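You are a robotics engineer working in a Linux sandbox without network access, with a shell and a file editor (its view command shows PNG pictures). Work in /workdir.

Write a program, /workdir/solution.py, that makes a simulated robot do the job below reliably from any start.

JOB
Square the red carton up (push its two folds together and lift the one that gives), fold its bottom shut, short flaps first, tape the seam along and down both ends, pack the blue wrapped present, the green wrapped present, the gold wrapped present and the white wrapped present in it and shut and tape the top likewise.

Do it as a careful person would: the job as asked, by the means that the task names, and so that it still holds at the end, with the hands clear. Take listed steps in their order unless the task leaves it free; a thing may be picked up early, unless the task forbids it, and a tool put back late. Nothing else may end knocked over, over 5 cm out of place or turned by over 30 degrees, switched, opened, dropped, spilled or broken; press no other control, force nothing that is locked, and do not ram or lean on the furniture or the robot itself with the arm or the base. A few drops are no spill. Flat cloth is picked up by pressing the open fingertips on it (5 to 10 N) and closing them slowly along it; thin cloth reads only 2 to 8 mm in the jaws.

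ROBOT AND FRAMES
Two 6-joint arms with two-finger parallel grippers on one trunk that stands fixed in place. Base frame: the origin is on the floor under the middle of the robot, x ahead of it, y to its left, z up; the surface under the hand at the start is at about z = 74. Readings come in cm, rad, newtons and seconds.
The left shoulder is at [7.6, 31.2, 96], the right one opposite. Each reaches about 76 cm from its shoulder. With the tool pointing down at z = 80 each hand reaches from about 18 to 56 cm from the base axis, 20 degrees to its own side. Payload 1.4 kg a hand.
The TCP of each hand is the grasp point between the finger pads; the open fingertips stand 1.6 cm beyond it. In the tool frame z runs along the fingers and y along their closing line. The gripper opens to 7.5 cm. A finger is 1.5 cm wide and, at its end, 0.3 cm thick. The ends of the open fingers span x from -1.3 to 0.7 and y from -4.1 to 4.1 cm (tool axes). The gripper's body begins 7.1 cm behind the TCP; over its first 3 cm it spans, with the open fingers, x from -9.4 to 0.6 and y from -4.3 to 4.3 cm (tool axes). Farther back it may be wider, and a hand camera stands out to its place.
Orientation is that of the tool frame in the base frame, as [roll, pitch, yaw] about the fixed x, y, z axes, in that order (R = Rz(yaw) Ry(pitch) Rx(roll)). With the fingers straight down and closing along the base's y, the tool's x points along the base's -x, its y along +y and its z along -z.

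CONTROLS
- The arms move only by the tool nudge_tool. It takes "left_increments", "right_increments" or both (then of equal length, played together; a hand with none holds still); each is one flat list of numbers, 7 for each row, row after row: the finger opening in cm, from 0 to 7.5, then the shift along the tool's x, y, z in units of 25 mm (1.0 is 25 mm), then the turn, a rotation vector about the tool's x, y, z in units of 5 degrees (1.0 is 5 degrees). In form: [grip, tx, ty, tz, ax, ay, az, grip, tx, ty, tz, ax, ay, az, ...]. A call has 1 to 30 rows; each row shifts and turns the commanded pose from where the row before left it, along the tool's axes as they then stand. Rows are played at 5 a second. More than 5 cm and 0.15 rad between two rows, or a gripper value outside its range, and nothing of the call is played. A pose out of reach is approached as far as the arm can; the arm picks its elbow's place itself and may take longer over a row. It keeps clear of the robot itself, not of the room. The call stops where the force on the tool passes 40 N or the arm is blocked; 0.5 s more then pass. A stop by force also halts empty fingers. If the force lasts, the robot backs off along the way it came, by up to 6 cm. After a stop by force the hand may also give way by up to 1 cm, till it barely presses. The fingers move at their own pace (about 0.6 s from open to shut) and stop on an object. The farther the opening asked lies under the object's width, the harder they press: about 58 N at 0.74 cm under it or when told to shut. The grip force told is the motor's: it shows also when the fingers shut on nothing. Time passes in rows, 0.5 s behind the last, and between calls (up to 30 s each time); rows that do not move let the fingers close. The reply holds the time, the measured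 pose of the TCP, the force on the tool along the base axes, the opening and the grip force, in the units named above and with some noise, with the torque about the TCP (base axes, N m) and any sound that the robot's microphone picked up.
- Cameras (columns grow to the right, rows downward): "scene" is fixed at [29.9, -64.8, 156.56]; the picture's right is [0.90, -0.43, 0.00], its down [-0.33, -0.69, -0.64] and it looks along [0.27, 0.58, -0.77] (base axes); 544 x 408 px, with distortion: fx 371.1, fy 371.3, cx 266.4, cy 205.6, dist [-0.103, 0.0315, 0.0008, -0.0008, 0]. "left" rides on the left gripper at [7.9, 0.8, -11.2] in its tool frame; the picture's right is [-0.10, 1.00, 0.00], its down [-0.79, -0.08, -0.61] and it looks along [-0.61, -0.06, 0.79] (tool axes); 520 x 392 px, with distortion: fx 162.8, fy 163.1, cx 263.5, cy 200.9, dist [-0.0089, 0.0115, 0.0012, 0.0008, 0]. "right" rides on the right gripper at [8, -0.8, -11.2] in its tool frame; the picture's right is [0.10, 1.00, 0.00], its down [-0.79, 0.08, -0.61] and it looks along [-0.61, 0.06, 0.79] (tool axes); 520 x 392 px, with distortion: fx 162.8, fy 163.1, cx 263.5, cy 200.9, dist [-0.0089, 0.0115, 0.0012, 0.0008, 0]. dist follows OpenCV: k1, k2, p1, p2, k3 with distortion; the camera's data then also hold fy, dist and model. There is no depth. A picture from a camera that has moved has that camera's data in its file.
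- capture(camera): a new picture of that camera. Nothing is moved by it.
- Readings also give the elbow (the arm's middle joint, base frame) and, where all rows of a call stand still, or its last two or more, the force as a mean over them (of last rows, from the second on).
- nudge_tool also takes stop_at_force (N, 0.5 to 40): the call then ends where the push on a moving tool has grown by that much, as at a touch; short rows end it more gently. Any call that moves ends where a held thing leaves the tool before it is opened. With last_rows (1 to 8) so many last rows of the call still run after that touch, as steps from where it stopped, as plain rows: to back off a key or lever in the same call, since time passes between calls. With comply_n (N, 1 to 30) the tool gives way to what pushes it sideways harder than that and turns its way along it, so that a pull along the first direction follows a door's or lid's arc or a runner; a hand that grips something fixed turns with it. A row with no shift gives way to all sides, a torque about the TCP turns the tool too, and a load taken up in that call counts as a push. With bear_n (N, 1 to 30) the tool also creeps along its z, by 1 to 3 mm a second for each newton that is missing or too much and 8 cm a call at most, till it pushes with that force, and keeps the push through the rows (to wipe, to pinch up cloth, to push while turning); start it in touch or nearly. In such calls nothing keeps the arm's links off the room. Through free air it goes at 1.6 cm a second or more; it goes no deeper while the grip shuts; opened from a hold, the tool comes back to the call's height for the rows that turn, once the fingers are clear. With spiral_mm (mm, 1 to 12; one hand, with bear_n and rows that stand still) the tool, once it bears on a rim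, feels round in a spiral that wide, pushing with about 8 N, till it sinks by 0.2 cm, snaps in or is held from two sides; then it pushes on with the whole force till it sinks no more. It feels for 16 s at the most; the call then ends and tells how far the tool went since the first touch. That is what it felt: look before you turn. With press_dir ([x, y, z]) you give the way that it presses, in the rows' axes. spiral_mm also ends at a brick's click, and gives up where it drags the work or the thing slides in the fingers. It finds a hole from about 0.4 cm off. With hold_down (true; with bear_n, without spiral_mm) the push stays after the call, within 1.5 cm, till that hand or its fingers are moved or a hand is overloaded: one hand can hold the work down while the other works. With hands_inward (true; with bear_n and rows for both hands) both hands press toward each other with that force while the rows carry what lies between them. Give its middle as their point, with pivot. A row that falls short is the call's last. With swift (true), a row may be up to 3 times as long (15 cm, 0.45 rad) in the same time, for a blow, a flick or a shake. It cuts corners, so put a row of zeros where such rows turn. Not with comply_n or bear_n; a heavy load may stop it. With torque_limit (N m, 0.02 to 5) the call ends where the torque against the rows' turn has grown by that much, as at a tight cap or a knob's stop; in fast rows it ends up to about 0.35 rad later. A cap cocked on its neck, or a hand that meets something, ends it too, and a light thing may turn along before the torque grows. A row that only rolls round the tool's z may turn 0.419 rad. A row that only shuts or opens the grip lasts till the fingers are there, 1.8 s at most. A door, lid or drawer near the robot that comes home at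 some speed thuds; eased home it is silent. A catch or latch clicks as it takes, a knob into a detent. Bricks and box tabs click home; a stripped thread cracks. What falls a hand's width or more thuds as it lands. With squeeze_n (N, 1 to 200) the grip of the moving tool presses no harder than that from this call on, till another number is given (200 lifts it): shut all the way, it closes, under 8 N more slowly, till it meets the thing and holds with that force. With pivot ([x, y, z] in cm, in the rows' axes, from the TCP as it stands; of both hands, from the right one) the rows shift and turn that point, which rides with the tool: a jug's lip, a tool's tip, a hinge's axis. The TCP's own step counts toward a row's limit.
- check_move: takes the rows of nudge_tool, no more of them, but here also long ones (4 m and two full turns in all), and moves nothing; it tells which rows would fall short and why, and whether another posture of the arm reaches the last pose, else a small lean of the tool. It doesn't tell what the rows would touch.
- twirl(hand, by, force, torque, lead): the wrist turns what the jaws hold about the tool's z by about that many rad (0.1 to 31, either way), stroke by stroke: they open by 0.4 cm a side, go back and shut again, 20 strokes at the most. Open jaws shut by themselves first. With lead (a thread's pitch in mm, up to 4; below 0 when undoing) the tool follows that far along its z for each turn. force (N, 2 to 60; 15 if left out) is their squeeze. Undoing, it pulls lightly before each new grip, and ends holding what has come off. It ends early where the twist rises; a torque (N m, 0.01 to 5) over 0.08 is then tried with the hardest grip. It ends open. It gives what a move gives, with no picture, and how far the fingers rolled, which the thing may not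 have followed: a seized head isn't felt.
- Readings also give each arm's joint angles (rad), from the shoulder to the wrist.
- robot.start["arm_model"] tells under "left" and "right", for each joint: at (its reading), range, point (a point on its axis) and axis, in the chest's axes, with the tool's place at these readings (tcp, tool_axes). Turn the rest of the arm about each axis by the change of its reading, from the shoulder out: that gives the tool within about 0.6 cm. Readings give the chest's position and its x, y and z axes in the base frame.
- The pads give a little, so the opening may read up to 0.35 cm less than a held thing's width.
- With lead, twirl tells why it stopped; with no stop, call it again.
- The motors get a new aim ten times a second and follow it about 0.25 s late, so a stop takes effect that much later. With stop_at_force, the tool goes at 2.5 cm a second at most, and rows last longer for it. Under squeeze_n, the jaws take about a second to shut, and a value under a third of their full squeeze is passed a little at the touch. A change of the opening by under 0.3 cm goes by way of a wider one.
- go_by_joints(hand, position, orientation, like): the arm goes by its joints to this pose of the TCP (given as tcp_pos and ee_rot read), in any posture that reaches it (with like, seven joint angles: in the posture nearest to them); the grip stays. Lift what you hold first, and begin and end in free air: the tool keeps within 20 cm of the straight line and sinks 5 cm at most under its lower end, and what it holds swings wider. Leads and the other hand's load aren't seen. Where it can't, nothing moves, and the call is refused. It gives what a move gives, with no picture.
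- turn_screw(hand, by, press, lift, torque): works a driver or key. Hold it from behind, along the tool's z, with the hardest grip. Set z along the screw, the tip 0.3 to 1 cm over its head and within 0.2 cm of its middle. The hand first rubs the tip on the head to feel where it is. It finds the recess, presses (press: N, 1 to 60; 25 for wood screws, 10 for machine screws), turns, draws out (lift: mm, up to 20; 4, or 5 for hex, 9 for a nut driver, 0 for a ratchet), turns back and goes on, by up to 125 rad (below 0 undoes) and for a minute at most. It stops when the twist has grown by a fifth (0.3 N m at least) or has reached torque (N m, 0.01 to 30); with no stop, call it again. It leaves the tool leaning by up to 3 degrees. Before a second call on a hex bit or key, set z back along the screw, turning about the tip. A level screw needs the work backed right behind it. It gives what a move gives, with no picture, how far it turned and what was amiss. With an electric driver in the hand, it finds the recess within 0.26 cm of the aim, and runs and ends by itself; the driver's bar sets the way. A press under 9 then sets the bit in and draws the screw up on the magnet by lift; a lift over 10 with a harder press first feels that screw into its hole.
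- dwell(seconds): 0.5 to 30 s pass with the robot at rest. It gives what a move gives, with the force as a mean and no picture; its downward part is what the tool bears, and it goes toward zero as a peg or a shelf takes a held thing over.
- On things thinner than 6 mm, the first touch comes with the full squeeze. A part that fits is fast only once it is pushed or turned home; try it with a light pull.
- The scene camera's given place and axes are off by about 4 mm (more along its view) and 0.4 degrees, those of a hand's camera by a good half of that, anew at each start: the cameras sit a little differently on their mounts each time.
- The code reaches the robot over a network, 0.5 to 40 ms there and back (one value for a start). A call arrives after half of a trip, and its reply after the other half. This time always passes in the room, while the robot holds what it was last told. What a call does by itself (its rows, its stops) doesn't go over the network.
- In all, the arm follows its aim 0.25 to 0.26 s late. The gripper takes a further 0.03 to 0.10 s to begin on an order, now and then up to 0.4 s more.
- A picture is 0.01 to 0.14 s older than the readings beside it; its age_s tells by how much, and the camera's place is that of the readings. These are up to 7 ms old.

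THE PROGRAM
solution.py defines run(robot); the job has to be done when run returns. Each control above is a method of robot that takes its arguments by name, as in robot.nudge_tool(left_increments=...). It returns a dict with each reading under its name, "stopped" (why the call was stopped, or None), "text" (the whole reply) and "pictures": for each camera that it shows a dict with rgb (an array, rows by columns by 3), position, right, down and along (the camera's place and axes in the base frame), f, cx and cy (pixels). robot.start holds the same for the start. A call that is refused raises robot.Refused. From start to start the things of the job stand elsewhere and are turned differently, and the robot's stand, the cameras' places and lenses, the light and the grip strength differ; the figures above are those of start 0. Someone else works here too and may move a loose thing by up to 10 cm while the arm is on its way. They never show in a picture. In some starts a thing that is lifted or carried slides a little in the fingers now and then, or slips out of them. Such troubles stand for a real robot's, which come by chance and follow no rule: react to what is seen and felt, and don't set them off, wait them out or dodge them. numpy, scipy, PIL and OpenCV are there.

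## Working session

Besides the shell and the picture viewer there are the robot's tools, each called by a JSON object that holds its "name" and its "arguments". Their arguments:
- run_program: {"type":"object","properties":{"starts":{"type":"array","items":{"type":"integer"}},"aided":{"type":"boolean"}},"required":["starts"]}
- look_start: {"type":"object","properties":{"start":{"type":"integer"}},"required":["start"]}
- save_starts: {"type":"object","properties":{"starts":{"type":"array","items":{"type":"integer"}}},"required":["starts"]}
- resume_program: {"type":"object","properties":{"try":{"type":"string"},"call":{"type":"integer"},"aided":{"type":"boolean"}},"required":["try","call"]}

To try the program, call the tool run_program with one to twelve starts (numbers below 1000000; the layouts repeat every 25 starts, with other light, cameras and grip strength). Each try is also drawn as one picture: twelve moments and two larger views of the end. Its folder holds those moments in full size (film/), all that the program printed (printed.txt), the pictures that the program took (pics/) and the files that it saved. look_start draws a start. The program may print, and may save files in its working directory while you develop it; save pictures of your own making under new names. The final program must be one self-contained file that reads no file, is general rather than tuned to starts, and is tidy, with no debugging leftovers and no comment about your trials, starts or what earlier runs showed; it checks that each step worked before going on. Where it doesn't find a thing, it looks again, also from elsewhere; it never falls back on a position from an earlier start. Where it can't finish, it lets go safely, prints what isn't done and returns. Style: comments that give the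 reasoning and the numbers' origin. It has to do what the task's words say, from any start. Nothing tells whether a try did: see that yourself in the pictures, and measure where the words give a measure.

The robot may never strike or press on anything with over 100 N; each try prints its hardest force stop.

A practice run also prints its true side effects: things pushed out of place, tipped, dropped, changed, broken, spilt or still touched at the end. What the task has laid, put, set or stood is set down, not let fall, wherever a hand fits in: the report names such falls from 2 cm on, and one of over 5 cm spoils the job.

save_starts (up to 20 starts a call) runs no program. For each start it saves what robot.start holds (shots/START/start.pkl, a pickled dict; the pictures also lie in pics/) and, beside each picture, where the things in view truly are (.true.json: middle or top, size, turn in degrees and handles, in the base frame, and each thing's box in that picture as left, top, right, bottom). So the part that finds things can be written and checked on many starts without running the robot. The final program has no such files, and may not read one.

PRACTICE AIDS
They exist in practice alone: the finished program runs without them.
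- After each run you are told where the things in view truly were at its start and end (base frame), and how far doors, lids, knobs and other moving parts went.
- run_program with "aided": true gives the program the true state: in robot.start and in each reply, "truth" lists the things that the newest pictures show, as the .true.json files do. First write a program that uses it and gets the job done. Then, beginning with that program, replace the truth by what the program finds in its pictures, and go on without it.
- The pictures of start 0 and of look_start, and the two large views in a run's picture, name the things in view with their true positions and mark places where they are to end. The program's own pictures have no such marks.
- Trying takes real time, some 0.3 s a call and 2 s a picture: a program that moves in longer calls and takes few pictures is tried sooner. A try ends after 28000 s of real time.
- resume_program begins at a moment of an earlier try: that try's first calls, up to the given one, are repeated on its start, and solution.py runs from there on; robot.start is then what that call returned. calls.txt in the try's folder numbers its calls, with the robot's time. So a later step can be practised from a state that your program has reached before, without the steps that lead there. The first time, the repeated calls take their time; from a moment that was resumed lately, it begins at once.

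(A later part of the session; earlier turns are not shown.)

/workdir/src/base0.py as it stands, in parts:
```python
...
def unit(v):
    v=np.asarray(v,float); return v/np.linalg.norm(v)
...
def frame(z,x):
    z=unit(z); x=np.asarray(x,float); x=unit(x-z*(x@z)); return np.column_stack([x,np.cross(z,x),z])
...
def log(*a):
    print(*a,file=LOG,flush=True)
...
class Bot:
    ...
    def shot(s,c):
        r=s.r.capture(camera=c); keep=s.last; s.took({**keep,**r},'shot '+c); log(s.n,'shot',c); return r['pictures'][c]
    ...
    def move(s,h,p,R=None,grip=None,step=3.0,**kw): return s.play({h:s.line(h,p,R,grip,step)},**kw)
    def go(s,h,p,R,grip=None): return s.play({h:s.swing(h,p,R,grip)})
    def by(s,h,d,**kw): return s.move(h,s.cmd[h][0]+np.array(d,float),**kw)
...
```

```bash
cd /workdir; cat > tools/sheet.py <<'E'
#!/usr/bin/env python3
"""sheet.py out cols scale files..."""
import sys,cv2,numpy as np,os
out,cols,sc=sys.argv[1],int(sys.argv[2]),float(sys.argv[3]); ims=[]
for f in sys.argv[4:]:
    crop=None
    if '@' in f: f,c=f.split('@'); crop=[int(x) for x in c.split(',')]
    im=cv2.imread(f)
    if 'right' in f or 'left' in f:
        if os.environ.get('FLIP'): im=im[::-1,::-1].copy()
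    if crop: im=im[crop[1]:crop[3],crop[0]:crop[2]]
    im=cv2.resize(im,None,fx=sc,fy=sc,interpolation=cv2.INTER_CUBIC if sc>1 else cv2.INTER_AREA)
    cv2.putText(im,os.path.basename(f)[:-4],(3,14),0,0.5,(0,255,0),1); ims.append(im)
H=max(i.shape[0] for i in ims);W=max(i.shape[1] for i in ims)
ims=[cv2.copyMakeBorder(i,0,H-i.shape[0],0,W-i.shape[1],0) for i in ims]
while len(ims)%cols: ims.append(ims[0]*0)
cv2.imwrite(out,np.vstack([np.hstack(ims[i:i+cols]) for i in range(0,len(ims),cols)]),[1,92])
E
chmod +x tools/sheet.py; cat runs/005_start0/log.txt; FLIP=1 tools/sheet.py view/a.jpg 3 1 $(ls runs/005_start0/pics/*right.png | tail -9)
```

```text
1 r t 2.4 at [ 58.1  -21.79  93.37] err [0.1  0.21 0.37] [ 0.2 -0.3  0.4] F [0.3, 0.8, 0.6] gap 7.5 
2 shot right
3 r t 3.6 at [ 63.97 -12.11  95.21] err [-0.03 -0.11  0.21] [-0.1 -0.3  0.4] F [-10.1, -3.5, -2.7] gap 7.5 
4 shot right
5 r t 5.1 at [ 66.16 -26.92  94.56] err [ 0.16  0.08 -0.44] [ 0.1  0.5 -0.3] F [6.6, 0.4, 0.2] gap 7.5 
6 shot right
7 r t 7.3 at [ 48.08 -39.91  90.25] err [0.08 0.09 0.25] [ 0.2 -0.2 -0.1] F [-2.5, 1.3, -0.1] gap 7.5 
8 shot right
   cannot reach right [54, -50, 84] [-0.38  1.29  0.33  1.4   1.53 -0.37] 1.2802710964030608
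9 r t 8.8 at [ 52.99 -49.61  83.89] err [-0.02 -0.    0.23] [-0.3 -0.2 -0. ] F [2.9, -0.7, 0.6] gap 7.5 
10 shot right
11 r t 11.8 at [ 53.94 -46.03  83.83] err [-0.06 -0.03 -0.17] [ 0.2  0.2 -0.4] F [11.5, -3.7, 0.2] gap 7.5 
12 shot right
13 r t 17.5 at [ 54.16 -51.78  84.26] err [0.16 0.22 0.26] [-0.3 -0.1  0.4] F [7.6, -6.1, 0.1] gap 7.5 
14 shot right
15 r t 23.1 at [ 62.96 -46.2   83.02] err [-0.04 -0.2   0.02] [-0.1  0.1 -0.3] F [3.4, -1.9, -0.2] gap 7.5 
16 shot right
17 r t 26.2 at [ 63.08 -44.97  83.23] err [0.08 0.03 0.23] [-0.4 -0.1  0. ] F [-13.3, 3.8, -0.5] gap 7.5 
18 shot right
19 r t 28.4 at [ 40.33 -30.03  89.81] err [ 0.33 -0.03 -0.19] [ 0.4 -0.1  0. ] F [2.0, -0.2, -0.5] gap 7.5 
20 r t 29.1 at [ 40.22 -29.99  89.85] err [ 0.22  0.01 -0.25] [0.4 0.  0. ] F [0.0, -0.1, -1.0] gap 7.5 
21 r t 29.9 at [ 40.19 -30.04  89.91] err [ 0.19 -0.04 -0.29] [0.4 0.  0. ] F [1.2, 0.5, -0.5] gap 7.5 
22 r t 30.6 at [ 40.08 -29.99  89.99] err [ 0.08  0.01 -0.31] [0.4 0.2 0. ] F [1.0, 0.2, -0.7] gap 7.5 
23 r t 31.4 at [ 40.06 -30.    90.03] err [ 0.06 -0.   -0.37] [0.4 0.2 0. ] F [0.6, 0.3, -0.4] gap 7.5 
24 r t 32.1 at [ 40.01 -30.    90.06] err [ 0.01 -0.   -0.44] [0.4 0.3 0. ] F [0.1, 0.2, -1.1] gap 7.5 
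25 r t 32.9 at [ 40.04 -30.01  90.21] err [ 0.04 -0.01 -0.39] [0.4 0.3 0. ] F [0.2, -0.9, -1.3] gap 7.5 
26 r t 33.6 at [ 40.09 -30.02  90.3 ] err [-0.01 -0.02 -0.3 ] [0.4 0.2 0. ] F [0.0, -0.6, -1.0] gap 7.5 
27 r t 34.3 at [ 40.14 -30.02  90.38] err [-0.06 -0.02 -0.22] [ 0.4  0.2 -0.1] F [-6.7, 0.8, -2.0] gap 7.5 
28 r t 35.1 at [ 40.33 -29.99  90.54] err [ 0.03  0.01 -0.06] [ 0.4 -0.2  0. ] F [-1.8, 0.0, -0.6] gap 7.5 
29 r t 35.8 at [ 40.39 -29.95  90.56] err [-0.01  0.05 -0.04] [ 0.4 -0.2  0. ] F [-8.5, -0.4, -2.1] gap 7.5 
30 r t 36.5 at [ 40.58 -29.98  90.65] err [0.08 0.02 0.05] [ 0.4 -0.4 -0. ] F [-2.8, -0.9, -0.5] gap 7.5 
31 r t 37.3 at [ 40.63 -30.03  90.62] err [ 0.03 -0.03  0.02] [ 0.4 -0.4 -0.1] F [-2.6, 0.3, -0.4] gap 7.5 
32 r t 38.0 at [ 40.62 -29.99  90.68] err [ 0.02 -0.09  0.08] [ 0.4 -0.4 -0. ] F [-2.4, -0.1, 0.1] gap 7.5 
33 r t 38.8 at [ 40.67 -29.9   90.63] err [ 0.07 -0.1   0.03] [ 0.4 -0.4 -0. ] F [-3.9, -0.7, -1.1] gap 7.5 
34 r t 39.5 at [ 40.68 -29.89  90.64] err [ 0.08 -0.19  0.04] [ 0.4 -0.4 -0. ] F [-0.3, -0.6, -0.1] gap 7.5 
35 r t 40.2 at [ 40.67 -29.74  90.65] err [ 0.07 -0.14  0.05] [ 0.4 -0.4  0.1] F [-0.6, 0.7, -1.0] gap 7.5 
36 r t 41.0 at [ 40.66 -29.61  90.66] err [ 0.06 -0.11  0.06] [ 0.4 -0.4  0.1] F [-1.3, -0.3, 0.1] gap 7.5 
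37 r t 41.7 at [ 40.67 -29.47  90.64] err [ 0.07 -0.07  0.04] [ 0.4 -0.4  0.1] F [-1.2, -0.6, 0.0] gap 7.5 
```

View /workdir/view/a.jpg

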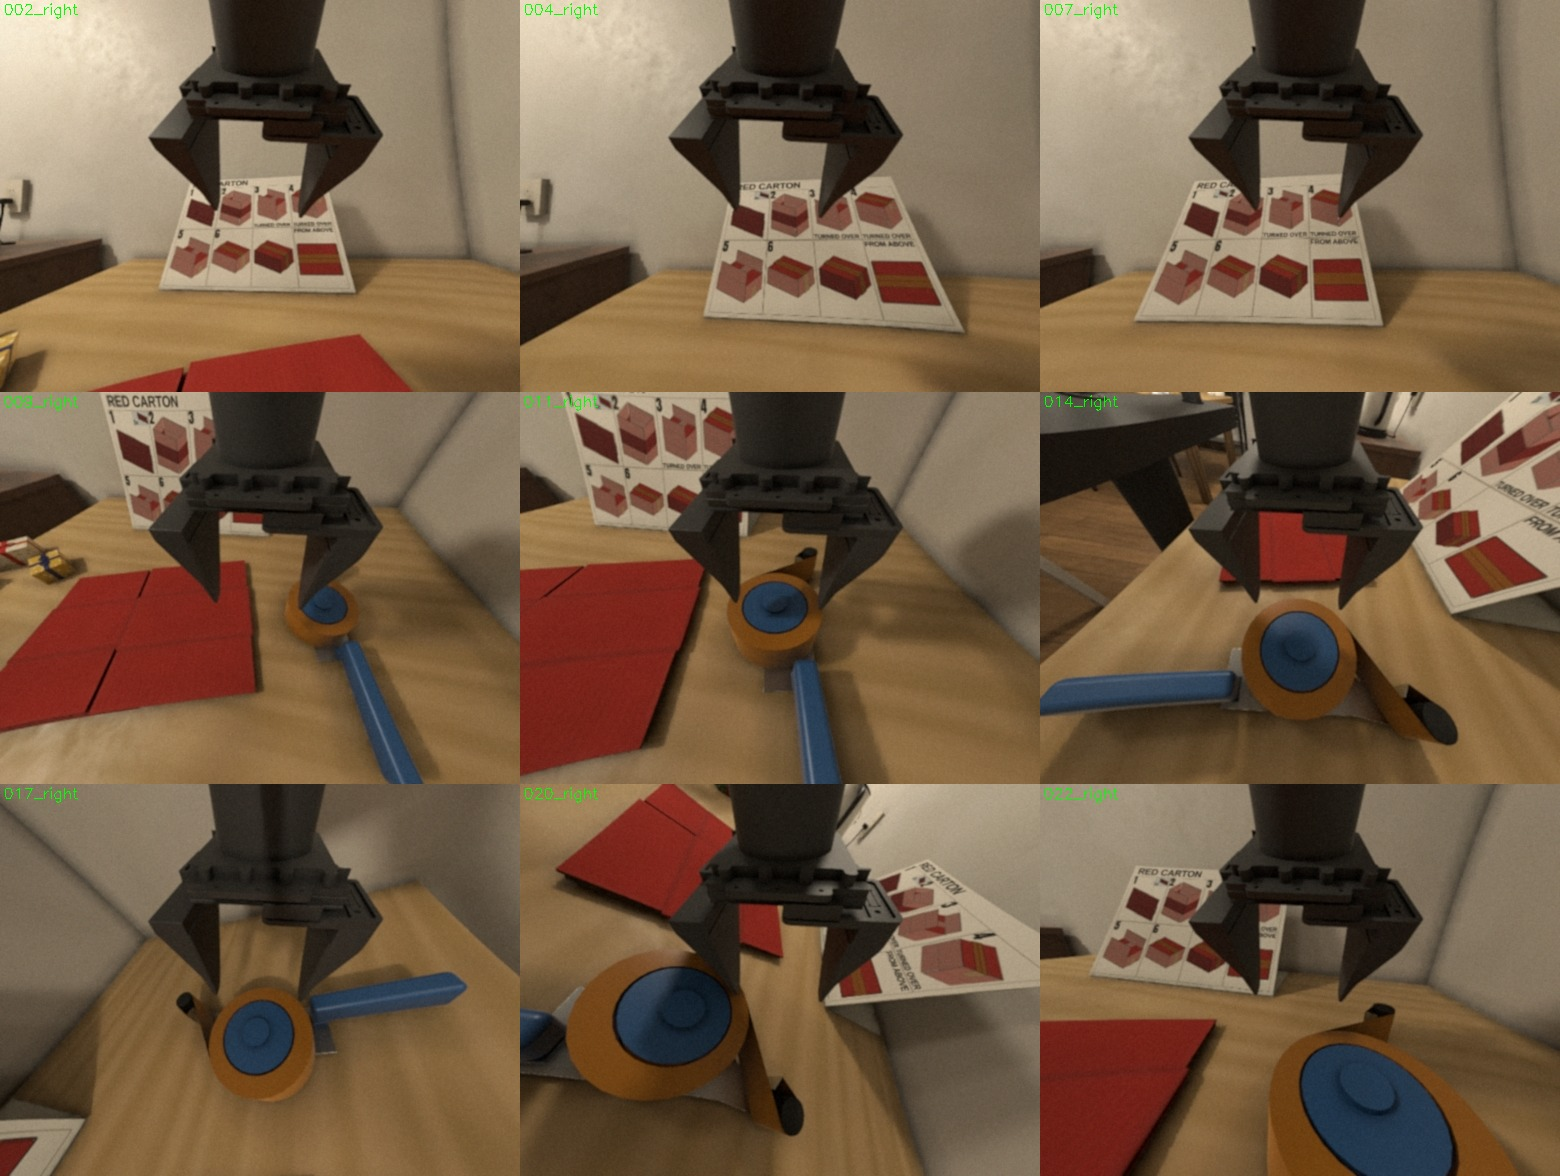

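```bash
cd /workdir; P=runs/005_start0/pics; FLIP=1 tools/sheet.py view/a.jpg 2 3.2 $P/014_right.png@180,190,440,380 $P/020_right.png@60,160,320,380 $P/017_right.png@150,170,410,340 $P/004_right.png@180,165,450,340; python3 - <<'E'
import pickle
r=pickle.load(open('/workdir/runs/005_start0/rec.pkl','rb'))
for x in r:
    print(x['n'],[ (t['centre'],t['yaw'],t['handles']) for t in x['truth'] if 'gun' in t['name']], [t for t in x['truth'] if 'leaflet' in t['name']][:1] if x['n']<4 else '')
    if x['n']>12: break
print(set(t['name'] for x in r for t in x['truth']))
E
```

```text
1 [([51.7, -50.6, 76.9], 10.0, [[42.8, -53.9, 76.9]])] [{'name': 'carton leaflet', 'centre': [88.7, -17.5, 87.3], 'size': [42.0, 19.3, 26.5], 'yaw': -90.0, 'tilt': 0, 'foot_top_z': [74.0, 100.5]}]
2 [([51.7, -50.6, 76.9], 10.0, [[42.8, -53.9, 76.9]])] [{'name': 'carton leaflet', 'centre': [88.7, -17.5, 87.3], 'size': [42.0, 19.3, 26.5], 'yaw': -90.0, 'tilt': 0, 'foot_top_z': [74.0, 100.5]}]
3 [([51.7, -50.6, 76.9], 10.0, [[42.8, -53.9, 76.9]])] [{'name': 'carton leaflet', 'centre': [88.7, -17.5, 87.3], 'size': [42.0, 19.3, 26.5], 'yaw': -90.0, 'tilt': 0, 'foot_top_z': [74.0, 100.5]}]
4 [([51.7, -50.6, 76.9], 10.0, [[42.8, -53.9, 76.9]])] 
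5 [([51.7, -50.6, 76.9], 10.0, [[42.8, -53.9, 76.9]])] 
6 [([51.7, -50.6, 76.9], 10.0, [[42.8, -53.9, 76.9]])] 
7 [([51.7, -50.6, 76.9], 10.0, [[42.8, -53.9, 76.9]])] 
8 [([51.7, -50.6, 76.9], 10.0, [[42.8, -53.9, 76.9]])] 
9 [([51.7, -50.6, 76.9], 10.0, [[42.8, -53.9, 76.9]])] 
10 [([51.7, -50.6, 76.9], 10.0, [[42.8, -53.9, 76.9]])] 
11 [([51.7, -50.6, 76.9], 10.0, [[42.8, -53.9, 76.9]])] 
12 [([51.7, -50.6, 76.9], 10.0, [[42.8, -53.9, 76.9]])] 
13 [([51.7, -50.6, 76.9], 10.0, [[42.8, -53.9, 76.9]])] 
{'red carton left wall', 'red carton', 'red carton right bottom flap', 'red carton left bottom flap', 'red carton back top flap', 'red carton front top flap', 'red carton inside', 'wrapped present', 'red carton back bottom flap', 'red carton left top flap', 'red carton front bottom flap', 'carton leaflet', 'blue tape gun', 'red carton right wall', 'red carton right top flap', 'red carton back wall'}
```

View /workdir/view/a.jpg

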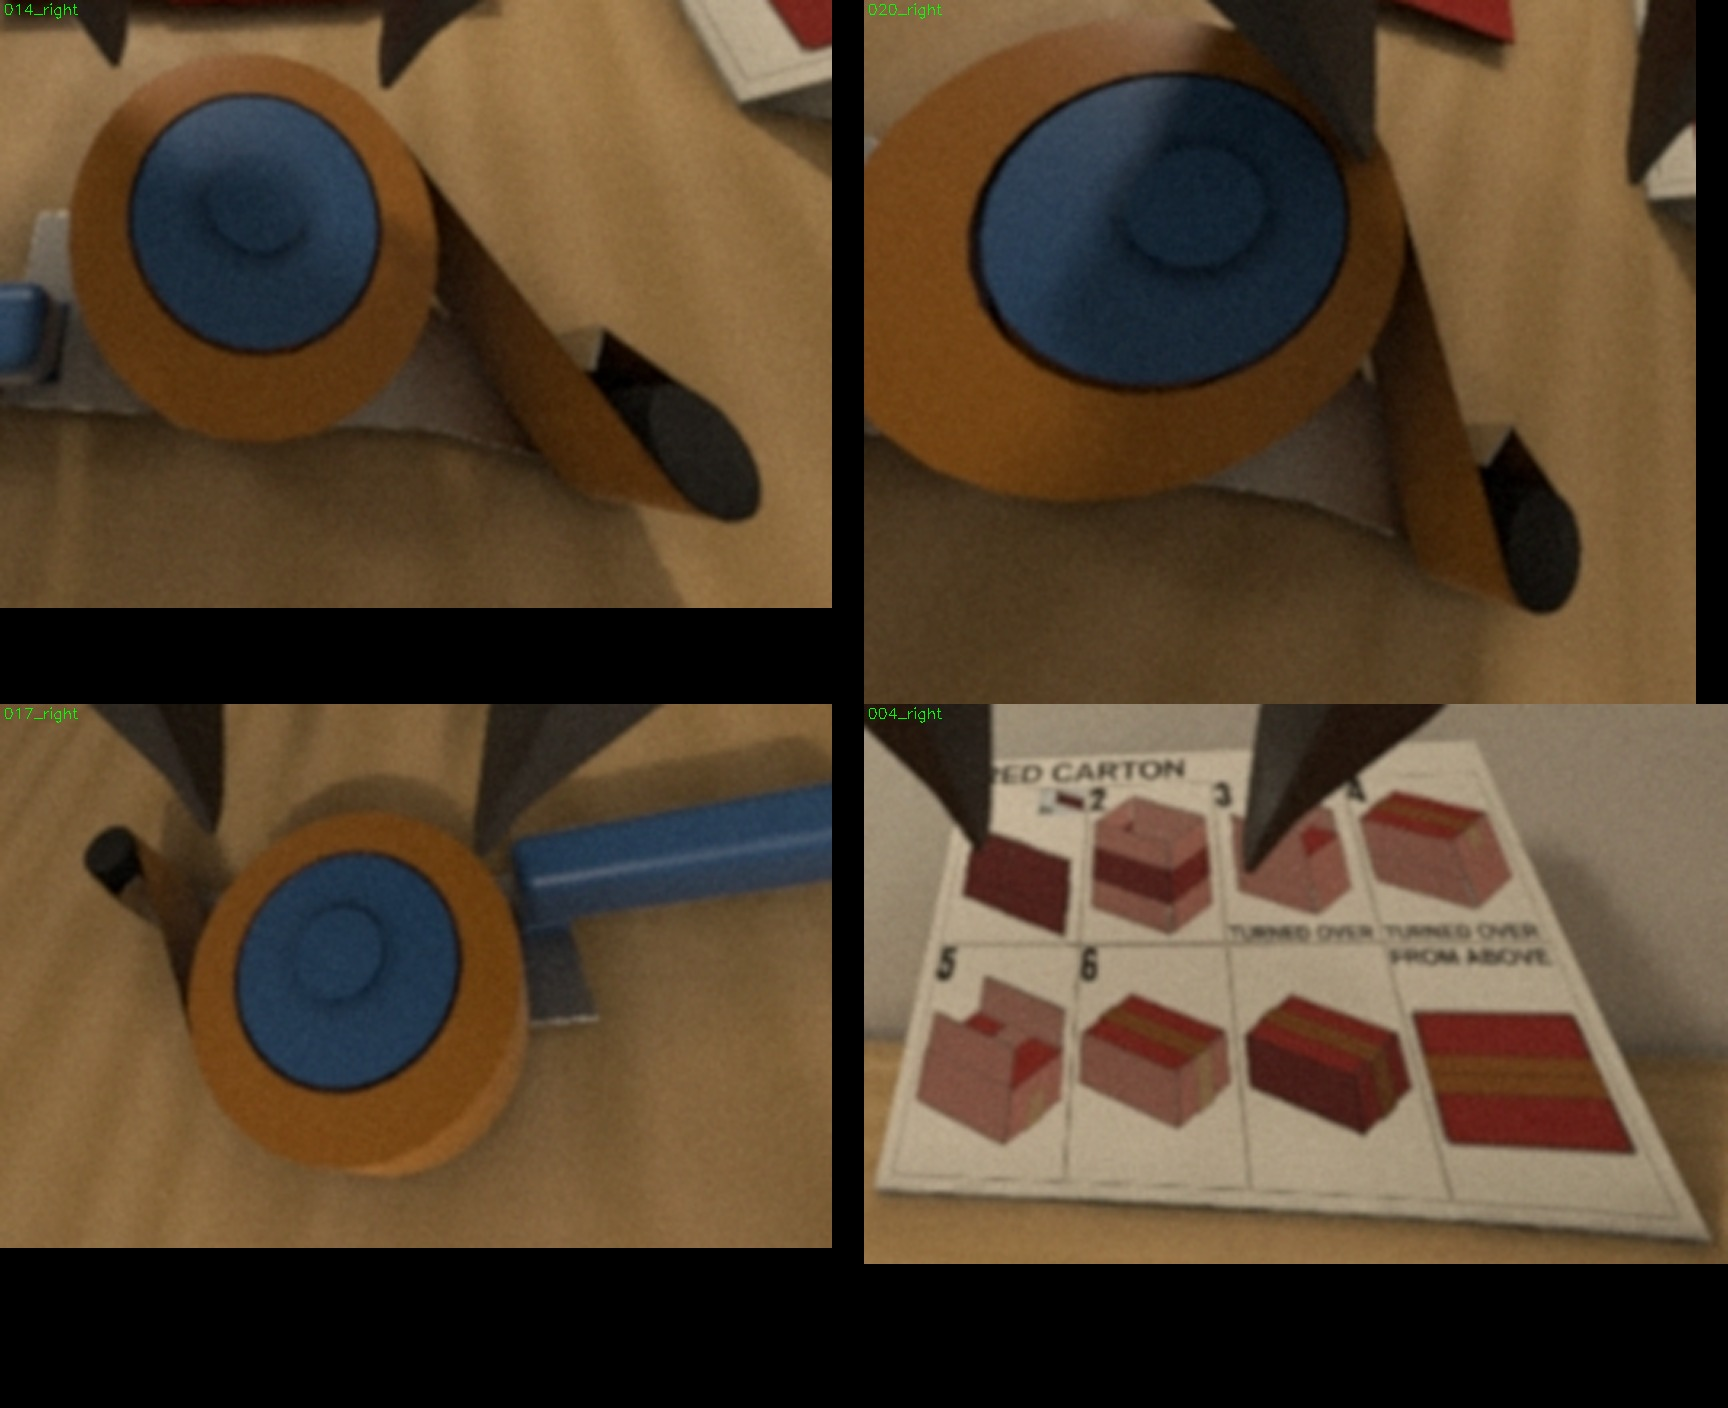

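```bash
cd /workdir; cat > tools/cam.py <<'E'
import numpy as np,cv2,json
def load(f):
    f=f[:-4] if f.endswith('.png') else f
    c=json.load(open(f+'.json')); c={k:(np.array(v) if isinstance(v,list) else v) for k,v in c.items()}
    c['rgb']=cv2.imread(f+'.png')[:,:,::-1]; return c
def proj(c,P):
    d=np.asarray(P,float)-c['position']; z=d@c['along']; z=np.where(z>1e-3,z,1e-3); x=d@c['right']/z; y=d@c['down']/z
    k1,k2,p1,p2,k3=c['dist']; r=np.minimum(x*x+y*y,6); f=1+r*(k1+r*(k2+r*k3))
    return np.stack([c['cx']+c['f']*(x*f+2*p1*x*y+p2*(r+2*x*x)),c['cy']+c['fy']*(y*f+p1*(r+2*y*y)+2*p2*x*y)],-1)
def ray(c,uv):
    K=np.array([[c['f'],0,c['cx']],[0,c['fy'],c['cy']],[0,0,1]])
    n=cv2.undistortPoints(np.array(uv,float).reshape(-1,1,2),K,np.array(c['dist'],float)).reshape(-1,2)
    return n[:,:1]*c['right']+n[:,1:]*c['down']+c['along']
def onz(c,uv,z):
    d=ray(c,uv); return c['position']+d*((z-c['position'][2])/d[:,2:])
def ortho(c,z,x0,x1,y0,y1,s=20,grid=2):
    X,Y=np.meshgrid(x1-np.arange(int((x1-x0)*s))/s,y1-np.arange(int((y1-y0)*s))/s,indexing='ij')
    uv=proj(c,np.stack([X,Y,X*0+z],-1)).astype(np.float32)
    im=cv2.remap(np.ascontiguousarray(c['rgb'][:,:,::-1]),uv[...,0],uv[...,1],cv2.INTER_CUBIC)
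    im=(255*(im/255.)**0.7).astype(np.uint8)
    if grid:
        for x in range(int(np.ceil(x0/grid)*grid),int(x1),grid):
            cv2.putText(im,str(x),(0,int((x1-x)*s)+4),0,0.4,(0,255,255),1)
            for y in range(int(np.ceil(y0/grid)*grid),int(y1),grid): cv2.circle(im,(int((y1-y)*s),int((x1-x)*s)),1,(0,255,255),-1)
        for y in range(int(np.ceil(y0/grid)*grid),int(y1),grid): cv2.putText(im,str(y),(int((y1-y)*s)-12,12),0,0.4,(0,255,255),1)
    return im
E
python3 - <<'E'
import sys; sys.path.insert(0,'tools')
from cam import *
import pickle
P='runs/005_start0/pics/'
ims=[ortho(load(P+f),z,32,72,-62,-40) for f,z in [('014_right',79.4),('014_right',74.2),('017_right',79.4),('009_right',78.5)]]
cv2.imwrite('view/a.jpg',np.hstack(ims))
r=pickle.load(open('/workdir/runs/005_start0/rec.pkl','rb'))
for x in r[12:20]:
    print(x['n'],[ (t['centre'],t['yaw'],t['handles']) for t in x['truth'] if 'gun' in t['name']])
for t in {t['name']:t for t in r[5]['truth']+r[13]['truth']+r[15]['truth']}.values():
    if 'right' in t['name']: print(t)
E
```

```text
13 [([51.7, -50.6, 76.9], 10.0, [[42.8, -53.9, 76.9]])]
14 [([51.7, -50.6, 76.9], 10.0, [[42.8, -53.9, 76.9]])]
15 [([53.7, -51.0, 76.9], 5.0, [[44.6, -53.5, 76.9]])]
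16 [([53.7, -51.0, 76.9], 5.0, [[44.6, -53.5, 76.9]])]
17 [([53.7, -51.0, 76.9], 5.0, [[44.6, -53.5, 76.9]])]
18 [([53.7, -51.0, 76.9], 5.0, [[44.6, -53.5, 76.9]])]
19 [([53.7, -51.0, 76.9], 5.0, [[44.6, -53.5, 76.9]])]
20 [([53.7, -51.0, 76.9], 5.0, [[44.6, -53.5, 76.9]])]
{'name': 'red carton right top flap', 'centre': [61.7, -27.3, 74.5], 'handles': [[64.9, -26.5, 74.5]], 'moves': 'turns', 'axis': [0.24, -0.97, 0.03], 'pivot': [57.8, -28.2, 74.5], 'now': -0.0, 'shut_open': [90.0, 0.0]}
{'name': 'red carton right bottom flap', 'centre': [44.7, -31.4, 74.5], 'handles': [[41.0, -29.7, 74.4]], 'moves': 'turns', 'axis': [-0.24, 0.97, -0.03], 'pivot': [48.7, -30.5, 74.5], 'now': -0.0, 'shut_open': [90.0, 0.0]}
```

View /workdir/view/a.jpg

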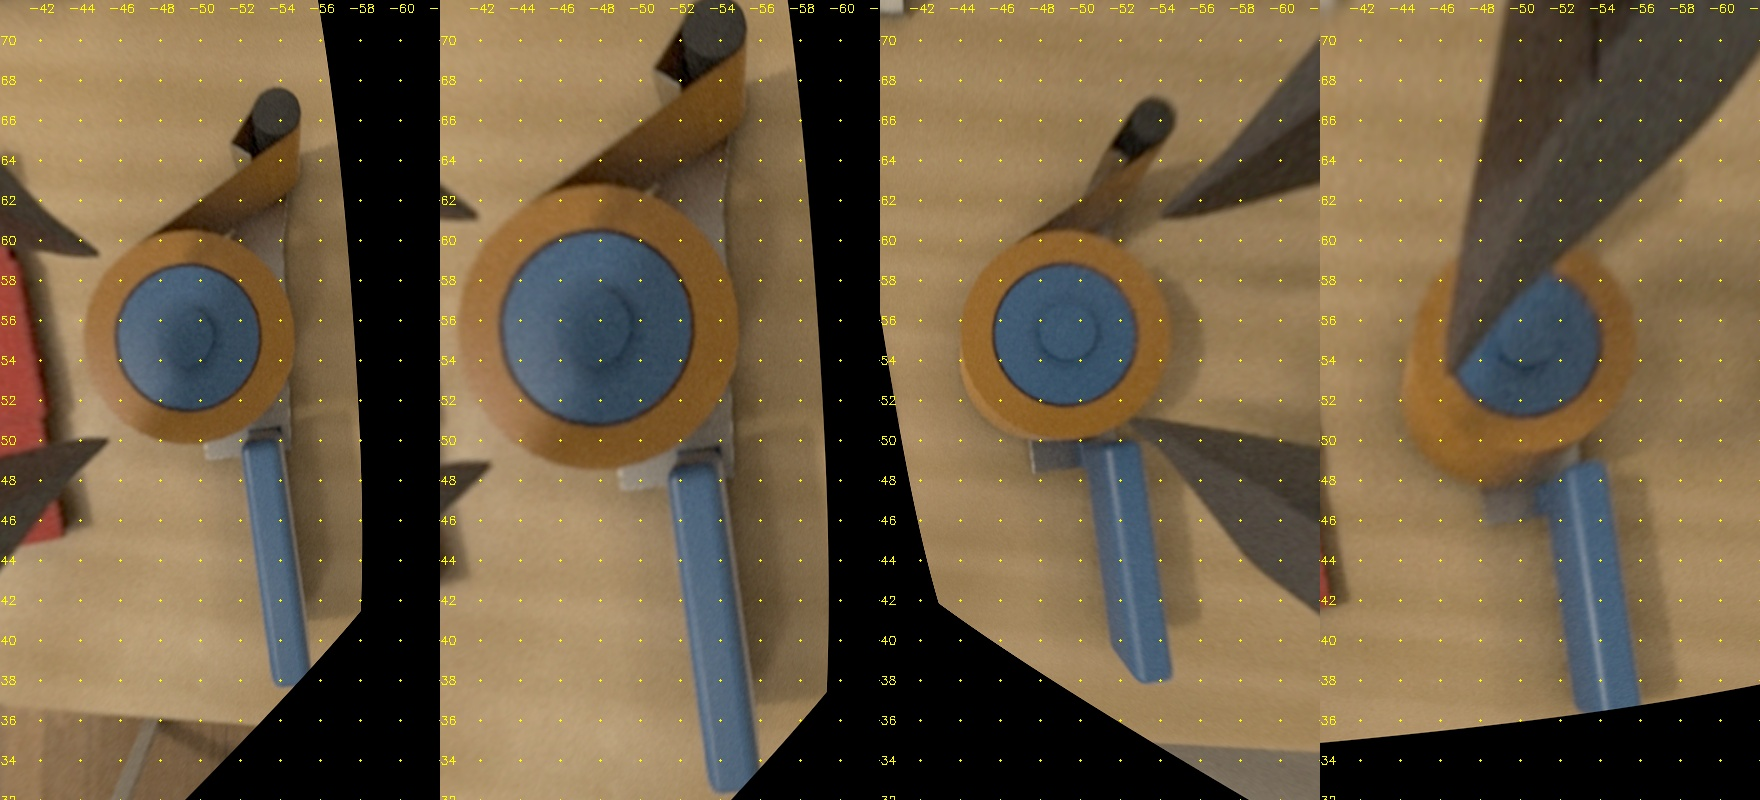

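```bash
cd /workdir; cat >> src/base0.py <<'E'
    def look(s,h,target,dist,dirn,up=(0,0,1)):
        """camera at target-dist*dirn; the gripper stays on the 'up' side"""
        d=unit(dirn); up=np.array(up,float); up=unit(up-d*(up@d))
        a=np.radians(18)   # aim a little under the fingers
        z=d*np.cos(a)-up*np.sin(a); x=-(up*np.cos(a)+d*np.sin(a)); R=frame(z,x)
        p=np.array(target)-dist*d-R@np.array([8,0,-11.2])
        s.go(h,p,R); return s.shot(h)
    def show(s,*names):
        for t in s.last.get('truth',[]):
            if any(n in t['name'] for n in names): log('     ',t['name'],{k:v for k,v in t.items() if k in('centre','yaw','tilt','handles','now','foot_top_z')})
E
cat > src/e1.py <<'E'
def run(robot):
    b=Bot(robot)
    D=frame([0,0,-1],[-np.cos(.175),-np.sin(.175),0])
    b.go('right',[42.8,-53.9,88],D); b.shot('right')
    b.move('right',[42.8,-53.9,76.4],grip=5,step=1.5); b.shot('right')
    b.by('right',[0,0,0],grip=0); b.show('gun')
    b.by('right',[0,0,12]); b.shot('right'); b.show('gun')
    log(robot.dwell(seconds=1)['text']); b.n+=1
    D=frame([0,0,-1],[-.7,-.7,0])
    b.go('right',[34,-18,90],D); b.show('gun'); b.shot('scene')
    c=np.array([46,-6,90.])
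    b.go('left',[30,30,100],frame([1,0,-1],[-1,0,0]))
    b.look('left',c,26,[0.3,-1,-.1]); b.show('gun')
    b.look('left',c+[2,2,0],20,[0.3,-1,-.5])
    b.look('left',[36,-16,95],30,[0.3,-1,0])
    b.go('right',[38,-20,92],frame([0,0,-1],[-1,0.3,0])); b.show('gun')
    b.look('left',[40,-20,97],22,[0.4,-1,0])
    b.look('left',[56,-26,92],22,[0.6,-1,0])
    b.look('left',[56,-26,92],20,[0.7,-1,-.6])
E
cat src/base0.py src/e1.py > solution.py
```

```text
(no output)
```

{"name": "run_program", "arguments": {"starts": [0], "aided": true}}

```text
start 0: the program ran to its end; ended at 26 s after 24 calls; force stops 1, the hardest at 40 N; side effects: gift gun is still touched; picture: runs/006_start0/film.png
truly, at the start (base frame, cm): red carton middle [48.7, -10.9, 74.2], turned -76.0 degrees; wrapped present middle [49.8, 21.9, 75.9], turned 5.0 degrees; red carton inside top [44.4, -12.0, 82.3], turned -76.0 degrees; wrapped present middle [35.5, 23.5, 76.0], turned 139.0 degrees; wrapped present middle [60.2, 10.0, 75.7], turned -127.0 degrees; wrapped present middle [62.8, 22.3, 76.0], turned -41.0 degrees; red carton left bottom flap middle [39.5, -10.1, 74.8], turned to 0.0 degrees (shut 90.0, open 0.0); red carton front bottom flap middle [39.8, -13.1, 74.2], turned to 0.0 degrees (shut 90.0, open 0.0); red carton left wall middle [48.0, -8.0, 74.8], turned to 2.0 degrees (shut 90.0, open 0.0); red carton back bottom flap middle [43.6, -28.6, 75.1], turned to 0.0 degrees (shut 90.0, open 0.0); red carton back wall middle [52.5, -26.4, 75.1], turned to 178.0 degrees (shut 90.0, open 0.0); red carton left top flap middle [56.5, -5.9, 74.8], turned to 0.0 degrees (shut 90.0, open 0.0); red carton front top flap middle [57.6, -8.7, 74.2], turned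 to 0.0 degrees (shut 90.0, open 0.0); red carton back top flap middle [61.4, -24.3, 75.1], turned to 0.0 degrees (shut 90.0, open 0.0)
truly, at the end (base frame, cm): wrapped present middle [49.8, 21.9, 75.9], turned 5.0 degrees; red carton inside top [44.4, -12.0, 82.3], turned -76.0 degrees; wrapped present middle [60.2, 10.0, 75.7], turned -127.0 degrees; wrapped present middle [62.8, 22.3, 76.0], turned -41.0 degrees; blue tape gun middle [46.3, -22.5, 89.9], turned -16.0 degrees; red carton back bottom flap middle [43.6, -28.6, 75.1], turned to 0.0 degrees (shut 90.0, open 0.0); red carton front bottom flap middle [39.8, -13.1, 74.2], turned to 0.0 degrees (shut 90.0, open 0.0); red carton left bottom flap middle [39.5, -10.1, 74.8], turned to 0.0 degrees (shut 90.0, open 0.0); red carton back wall middle [52.5, -26.4, 75.1], turned to 178.0 degrees (shut 90.0, open 0.0); red carton left wall middle [48.0, -8.0, 74.8], turned to 2.0 degrees (shut 90.0, open 0.0); red carton back top flap middle [61.4, -24.3, 75.1], turned to 0.0 degrees (shut 90.0, open 0.0); red carton front top flap middle [57.6, -8.7, 74.2], turned to 0.0 degrees (shut 90.0, open 0.0); red carton left top flap middle [56.5, -5.9, 74.8], turned to 0.0 degrees (shut 90.0, open 0.0)
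truly, parts that move: red carton left bottom flap turns from 90 (shut) to 0 (open) degrees: 0 at the start, 0 to 0 on the way, 0 at the end; red carton front bottom flap turns from 90 (shut) to 0 (open) degrees: 0 at the start, 0 to 0 on the way, 0 at the end; red carton left wall turns from 90 (shut) to 0 (open) degrees: 2 at the start, 2 to 2 on the way, 2 at the end; red carton back bottom flap turns from 90 (shut) to 0 (open) degrees: 0 at the start, 0 to 0 on the way, 0 at the end; red carton back wall turns from 90 (shut) to 0 (open) degrees: 178 at the start, 178 to 178 on the way, 178 at the end; red carton left top flap turns from 90 (shut) to 0 (open) degrees: 0 at the start, 0 to 0 on the way, 0 at the end; red carton front top flap turns from 90 (shut) to 0 (open) degrees: 0 at the start, 0 to 0 on the way, 0 at the end; red carton back top flap turns from 90 (shut) to 0 (open) degrees: 0 at the start, 0 to 0 on the way, 0 at the end
```

```bash
cd /workdir; R=$(ls -d runs/*|tail -1); cat $R/log.txt | grep -v '^left_'; FLIP=1 tools/sheet.py view/a.jpg 3 1.2 $(ls $R/pics/*.png | tail -9)
```

```text
1 r t 3.2 at [ 42.68 -53.77  88.29] err [-0.12  0.13  0.29] [-0.2 -0.1 -0.2] F [-4.1, 2.6, -1.0] gap 7.5 
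2 shot right
3 r t 5.4 at [ 42.96 -54.05  76.81] err [ 0.16 -0.15  0.41] [-0.4 -0.4  0.1] F [-0.2, 0.0, 0.2] gap 5.01 
4 shot right
5 r t 6.9 at [ 42.96 -54.17  76.68] err [ 0.16 -0.27  0.28] [-0.4 -0.4  0.2] F [-1.9, 1.1, 0.5] gap 2.18 
      blue tape gun {'centre': [51.6, -50.4, 76.9], 'yaw': 12.0, 'tilt': 1, 'foot_top_z': [73.9, 79.9], 'handles': [[42.9, -54.1, 76.9]]}
6 r t 8.2 at [ 42.13 -53.78  86.9 ] err [-0.67  0.12 -1.5 ] [ 1.   2.9 -0.1] F [9.1, -3.9, -4.1] gap 2.18 
7 shot right
      blue tape gun {'centre': [50.8, -50.1, 86.6], 'yaw': 13.0, 'tilt': 4, 'foot_top_z': [82.6, 90.5], 'handles': [[42.1, -53.8, 87.0]]}
time_s: 9.8
right_tcp_pos: [42.21, -53.75, 86.86]
right_ee_rot: [3.117, -0.047, -2.965]
right_wrist_force: [0.5, 0.0, -4.3]
right_mean force: [0.86, -0.55, -4.59]
right_wrist_torque: [-0.15, 0.36, 0.0]
right_finger_gap: 2.18
right_gripper_force: 57.9
right_joint angles: [-0.513, 0.899, 0.0, 0.983, 1.312, 1.581, -0.688]
right_elbow: [25.79, -41.08, 112.38]
chest position: [-0.0, -0.0, 95.98]
chest axes: [[1.0, 0.0, -0.0001], [0.0, 1.0, 0.0001], [0.0001, -0.0001, 1.0]]
9 r t 12.6 at [ 33.07 -18.48  89.04] err [-0.93 -0.48 -0.96] [-2.3  2.7  0.4] F [3.1, 1.4, -3.7] gap 2.18 
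      blue tape gun {'centre': [38.0, -10.7, 88.6], 'yaw': 48.0, 'tilt': 5, 'foot_top_z': [84.4, 92.9], 'handles': [[33.0, -18.7, 89.4]]}
10 shot scene
11 l t 14.6 at [ 29.93  30.3  100.04] err [-0.07  0.3   0.04] [ 0.1  0.  -0.1] F [-0.2, 1.7, 1.0] gap 7.5 
12 l t 17.2 at [42.38  6.02 95.25] err [-0.05  0.12 -0.11] [0.2 0.4 0.3] F [-7.0, 2.3, -1.3] gap 7.5 
13 shot left
      blue tape gun {'centre': [38.0, -10.7, 88.6], 'yaw': 48.0, 'tilt': 5, 'foot_top_z': [84.4, 92.9], 'handles': [[33.0, -18.7, 89.4]]}
14 l t 18.4 at [46.59  0.32 96.69] err [-0.14  0.1  -0.02] [-0.4 -0.1  0.3] F [-5.6, 1.6, -2.2] gap 7.5 
15 shot left
16 l t 20.0 at [31.43  0.23 99.15] err [0.28 0.07 0.  ] [0.4 0.2 0.3] F [2.3, 0.0, 3.0] gap 7.5 
17 shot left
18 r t 22.3 at [ 36.95 -20.25  91.15] err [-1.05 -0.25 -0.85] [-0.8  3.3  0.3] F [-7.3, -0.9, -5.7] gap 2.18 
      blue tape gun {'centre': [46.1, -20.7, 90.8], 'yaw': -14.0, 'tilt': 5, 'foot_top_z': [86.6, 95.1], 'handles': [[36.6, -20.2, 91.6]]}
19 l t 23.6 at [ 36.63 -11.6  101.02] err [-0.07  0.16 -0.13] [ 0.1 -0.2 -0. ] F [-0.3, 1.3, 0.3] gap 7.5 
20 shot left
   !! ['left hand out of reach, approached as far as the arm can: row 4 (row 4: the arm would meet the other arm; short by 3.2 cm and 0.035 rad)', 'stops so far: 1, the hardest at 40 N', 'stopped in row 4 (left hand): the force on the tool passed its limit at 40 N (the readings are from after the stop) (hand on the other arm); the commanded pose is now the measured one']
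21 l t 25.0 at [ 43.41 -15.72 100.17] err [-8.02  2.67  4.02] [-0.2 -0.2 -5.9] F [5.6, -5.6, 0.4] gap 7.5 stopped in row 4 (left hand): the force on the tool passed its limit at 40 N (the readings are from after the stop) (hand on the other arm); the commanded pose is now the measured one
22 shot left
   cannot reach left [ 53.51 -22.44  98.76] [ 0.82  1.09  0.44  0.75  1.47 -0.09] 6.241359970939325
   !! ['left hand out of reach, approached as far as the arm can: row 1 (row 1: the arm would meet the other arm; short by 1.5 cm and 0.052 rad)', 'stops so far: 1, the hardest at 40 N']
23 l t 25.9 at [ 44.18 -16.51 100.  ] err [-5.38  1.73  3.58] [-15.4  -6.5  -9.6] F [-8.3, 8.9, -0.2] gap 7.5 
24 shot left
```

View /workdir/view/a.jpg

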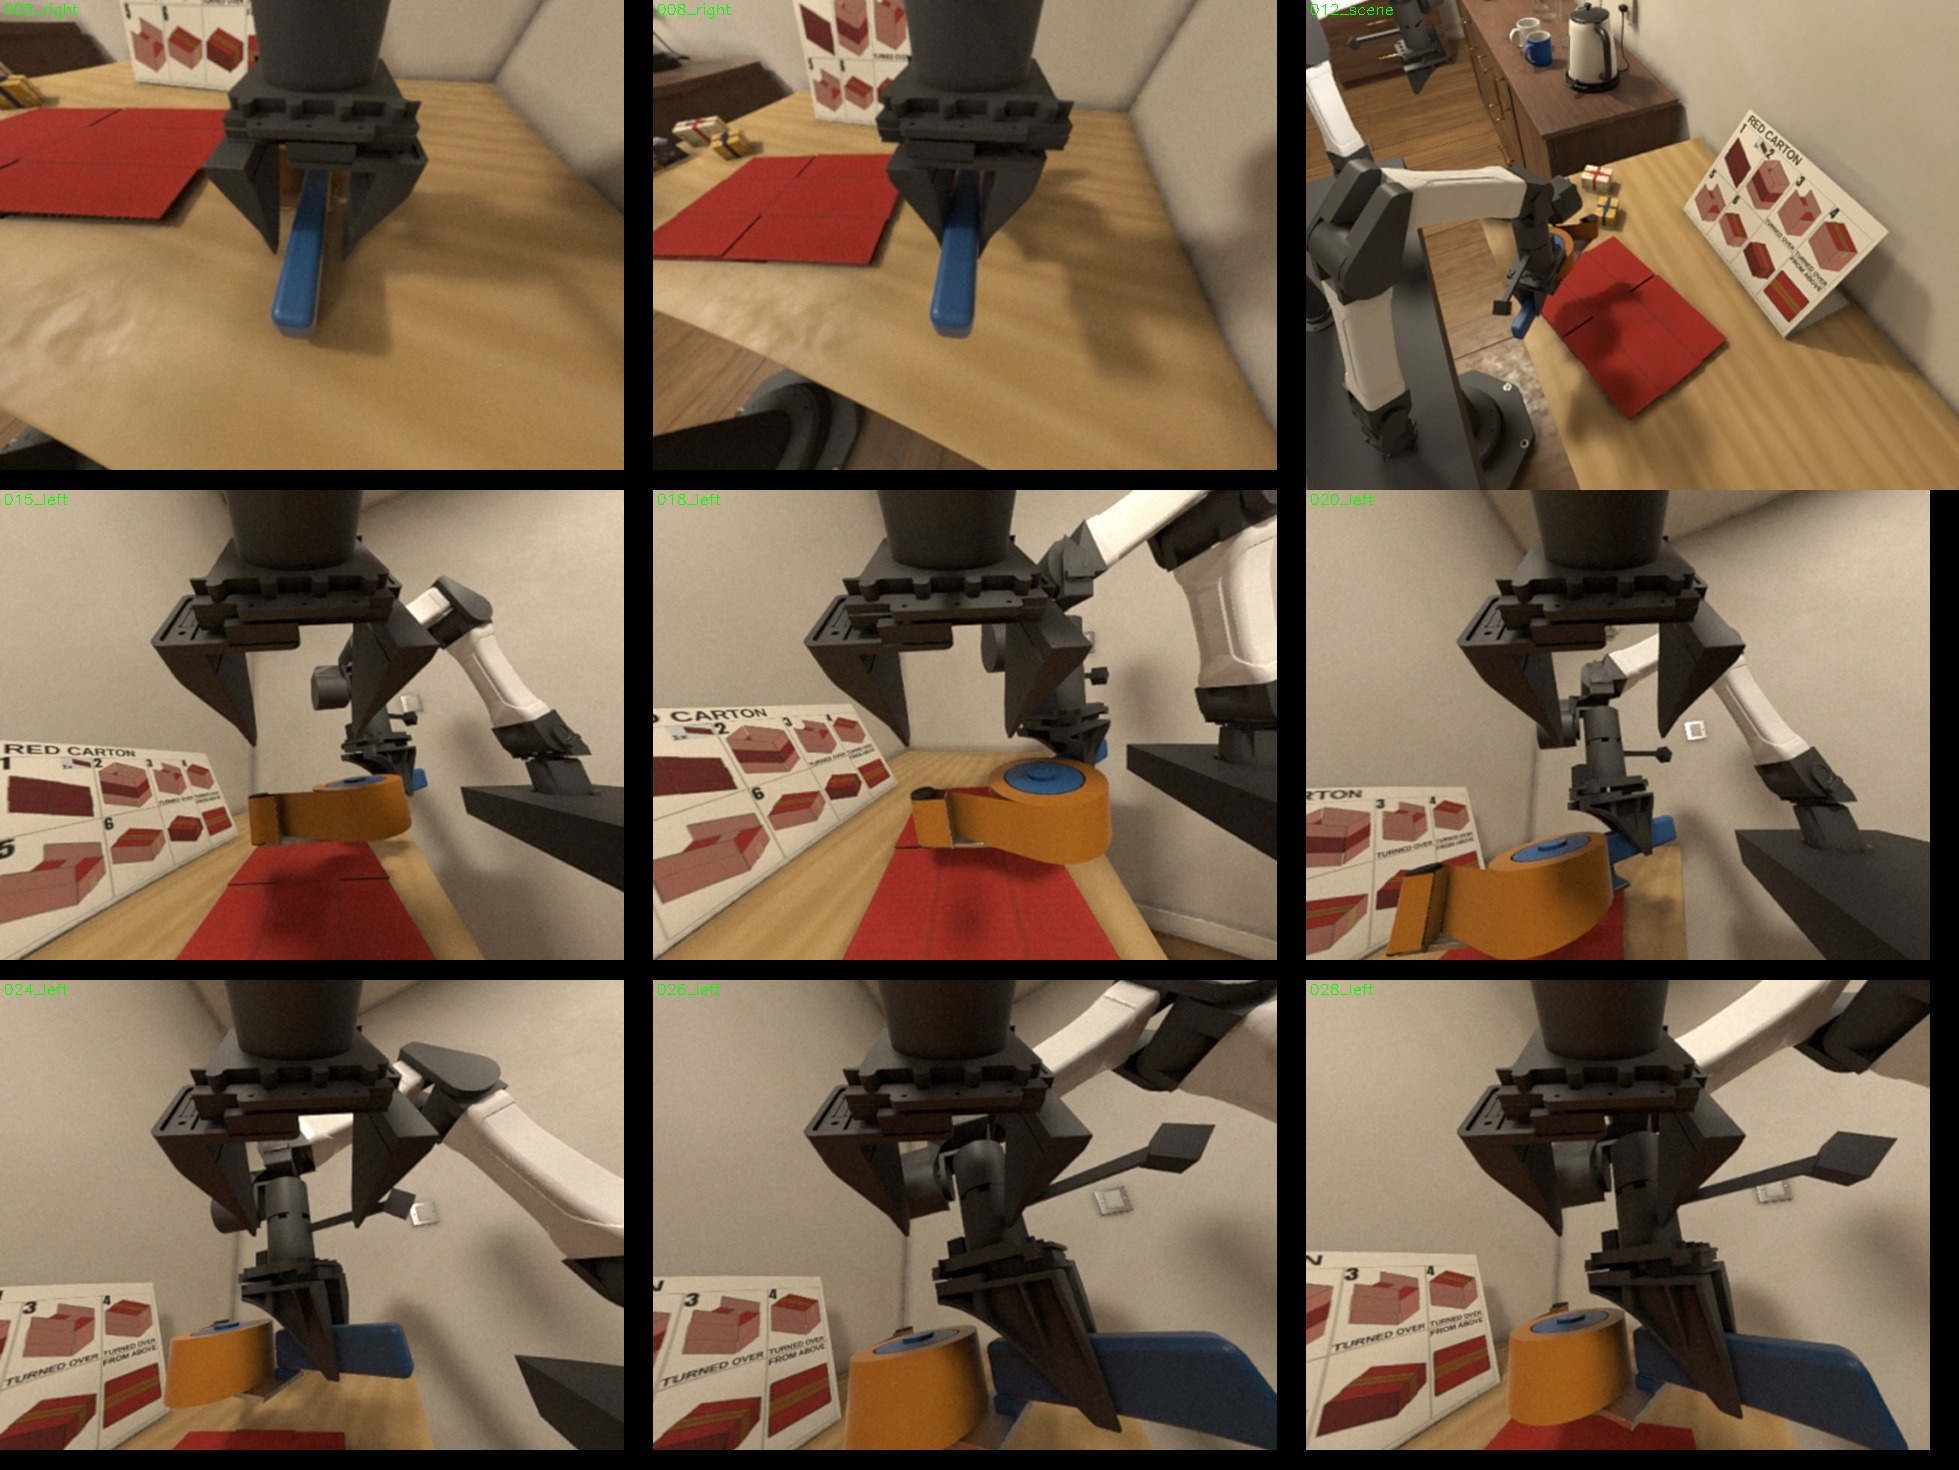

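```bash
cd /workdir; P=runs/006_start0/pics; FLIP=1 tools/sheet.py view/a.jpg 3 5 $P/015_left.png@195,230,305,320 $P/018_left.png@200,225,310,315 $P/020_left.png@55,295,165,392
```

```text
(no output)
```

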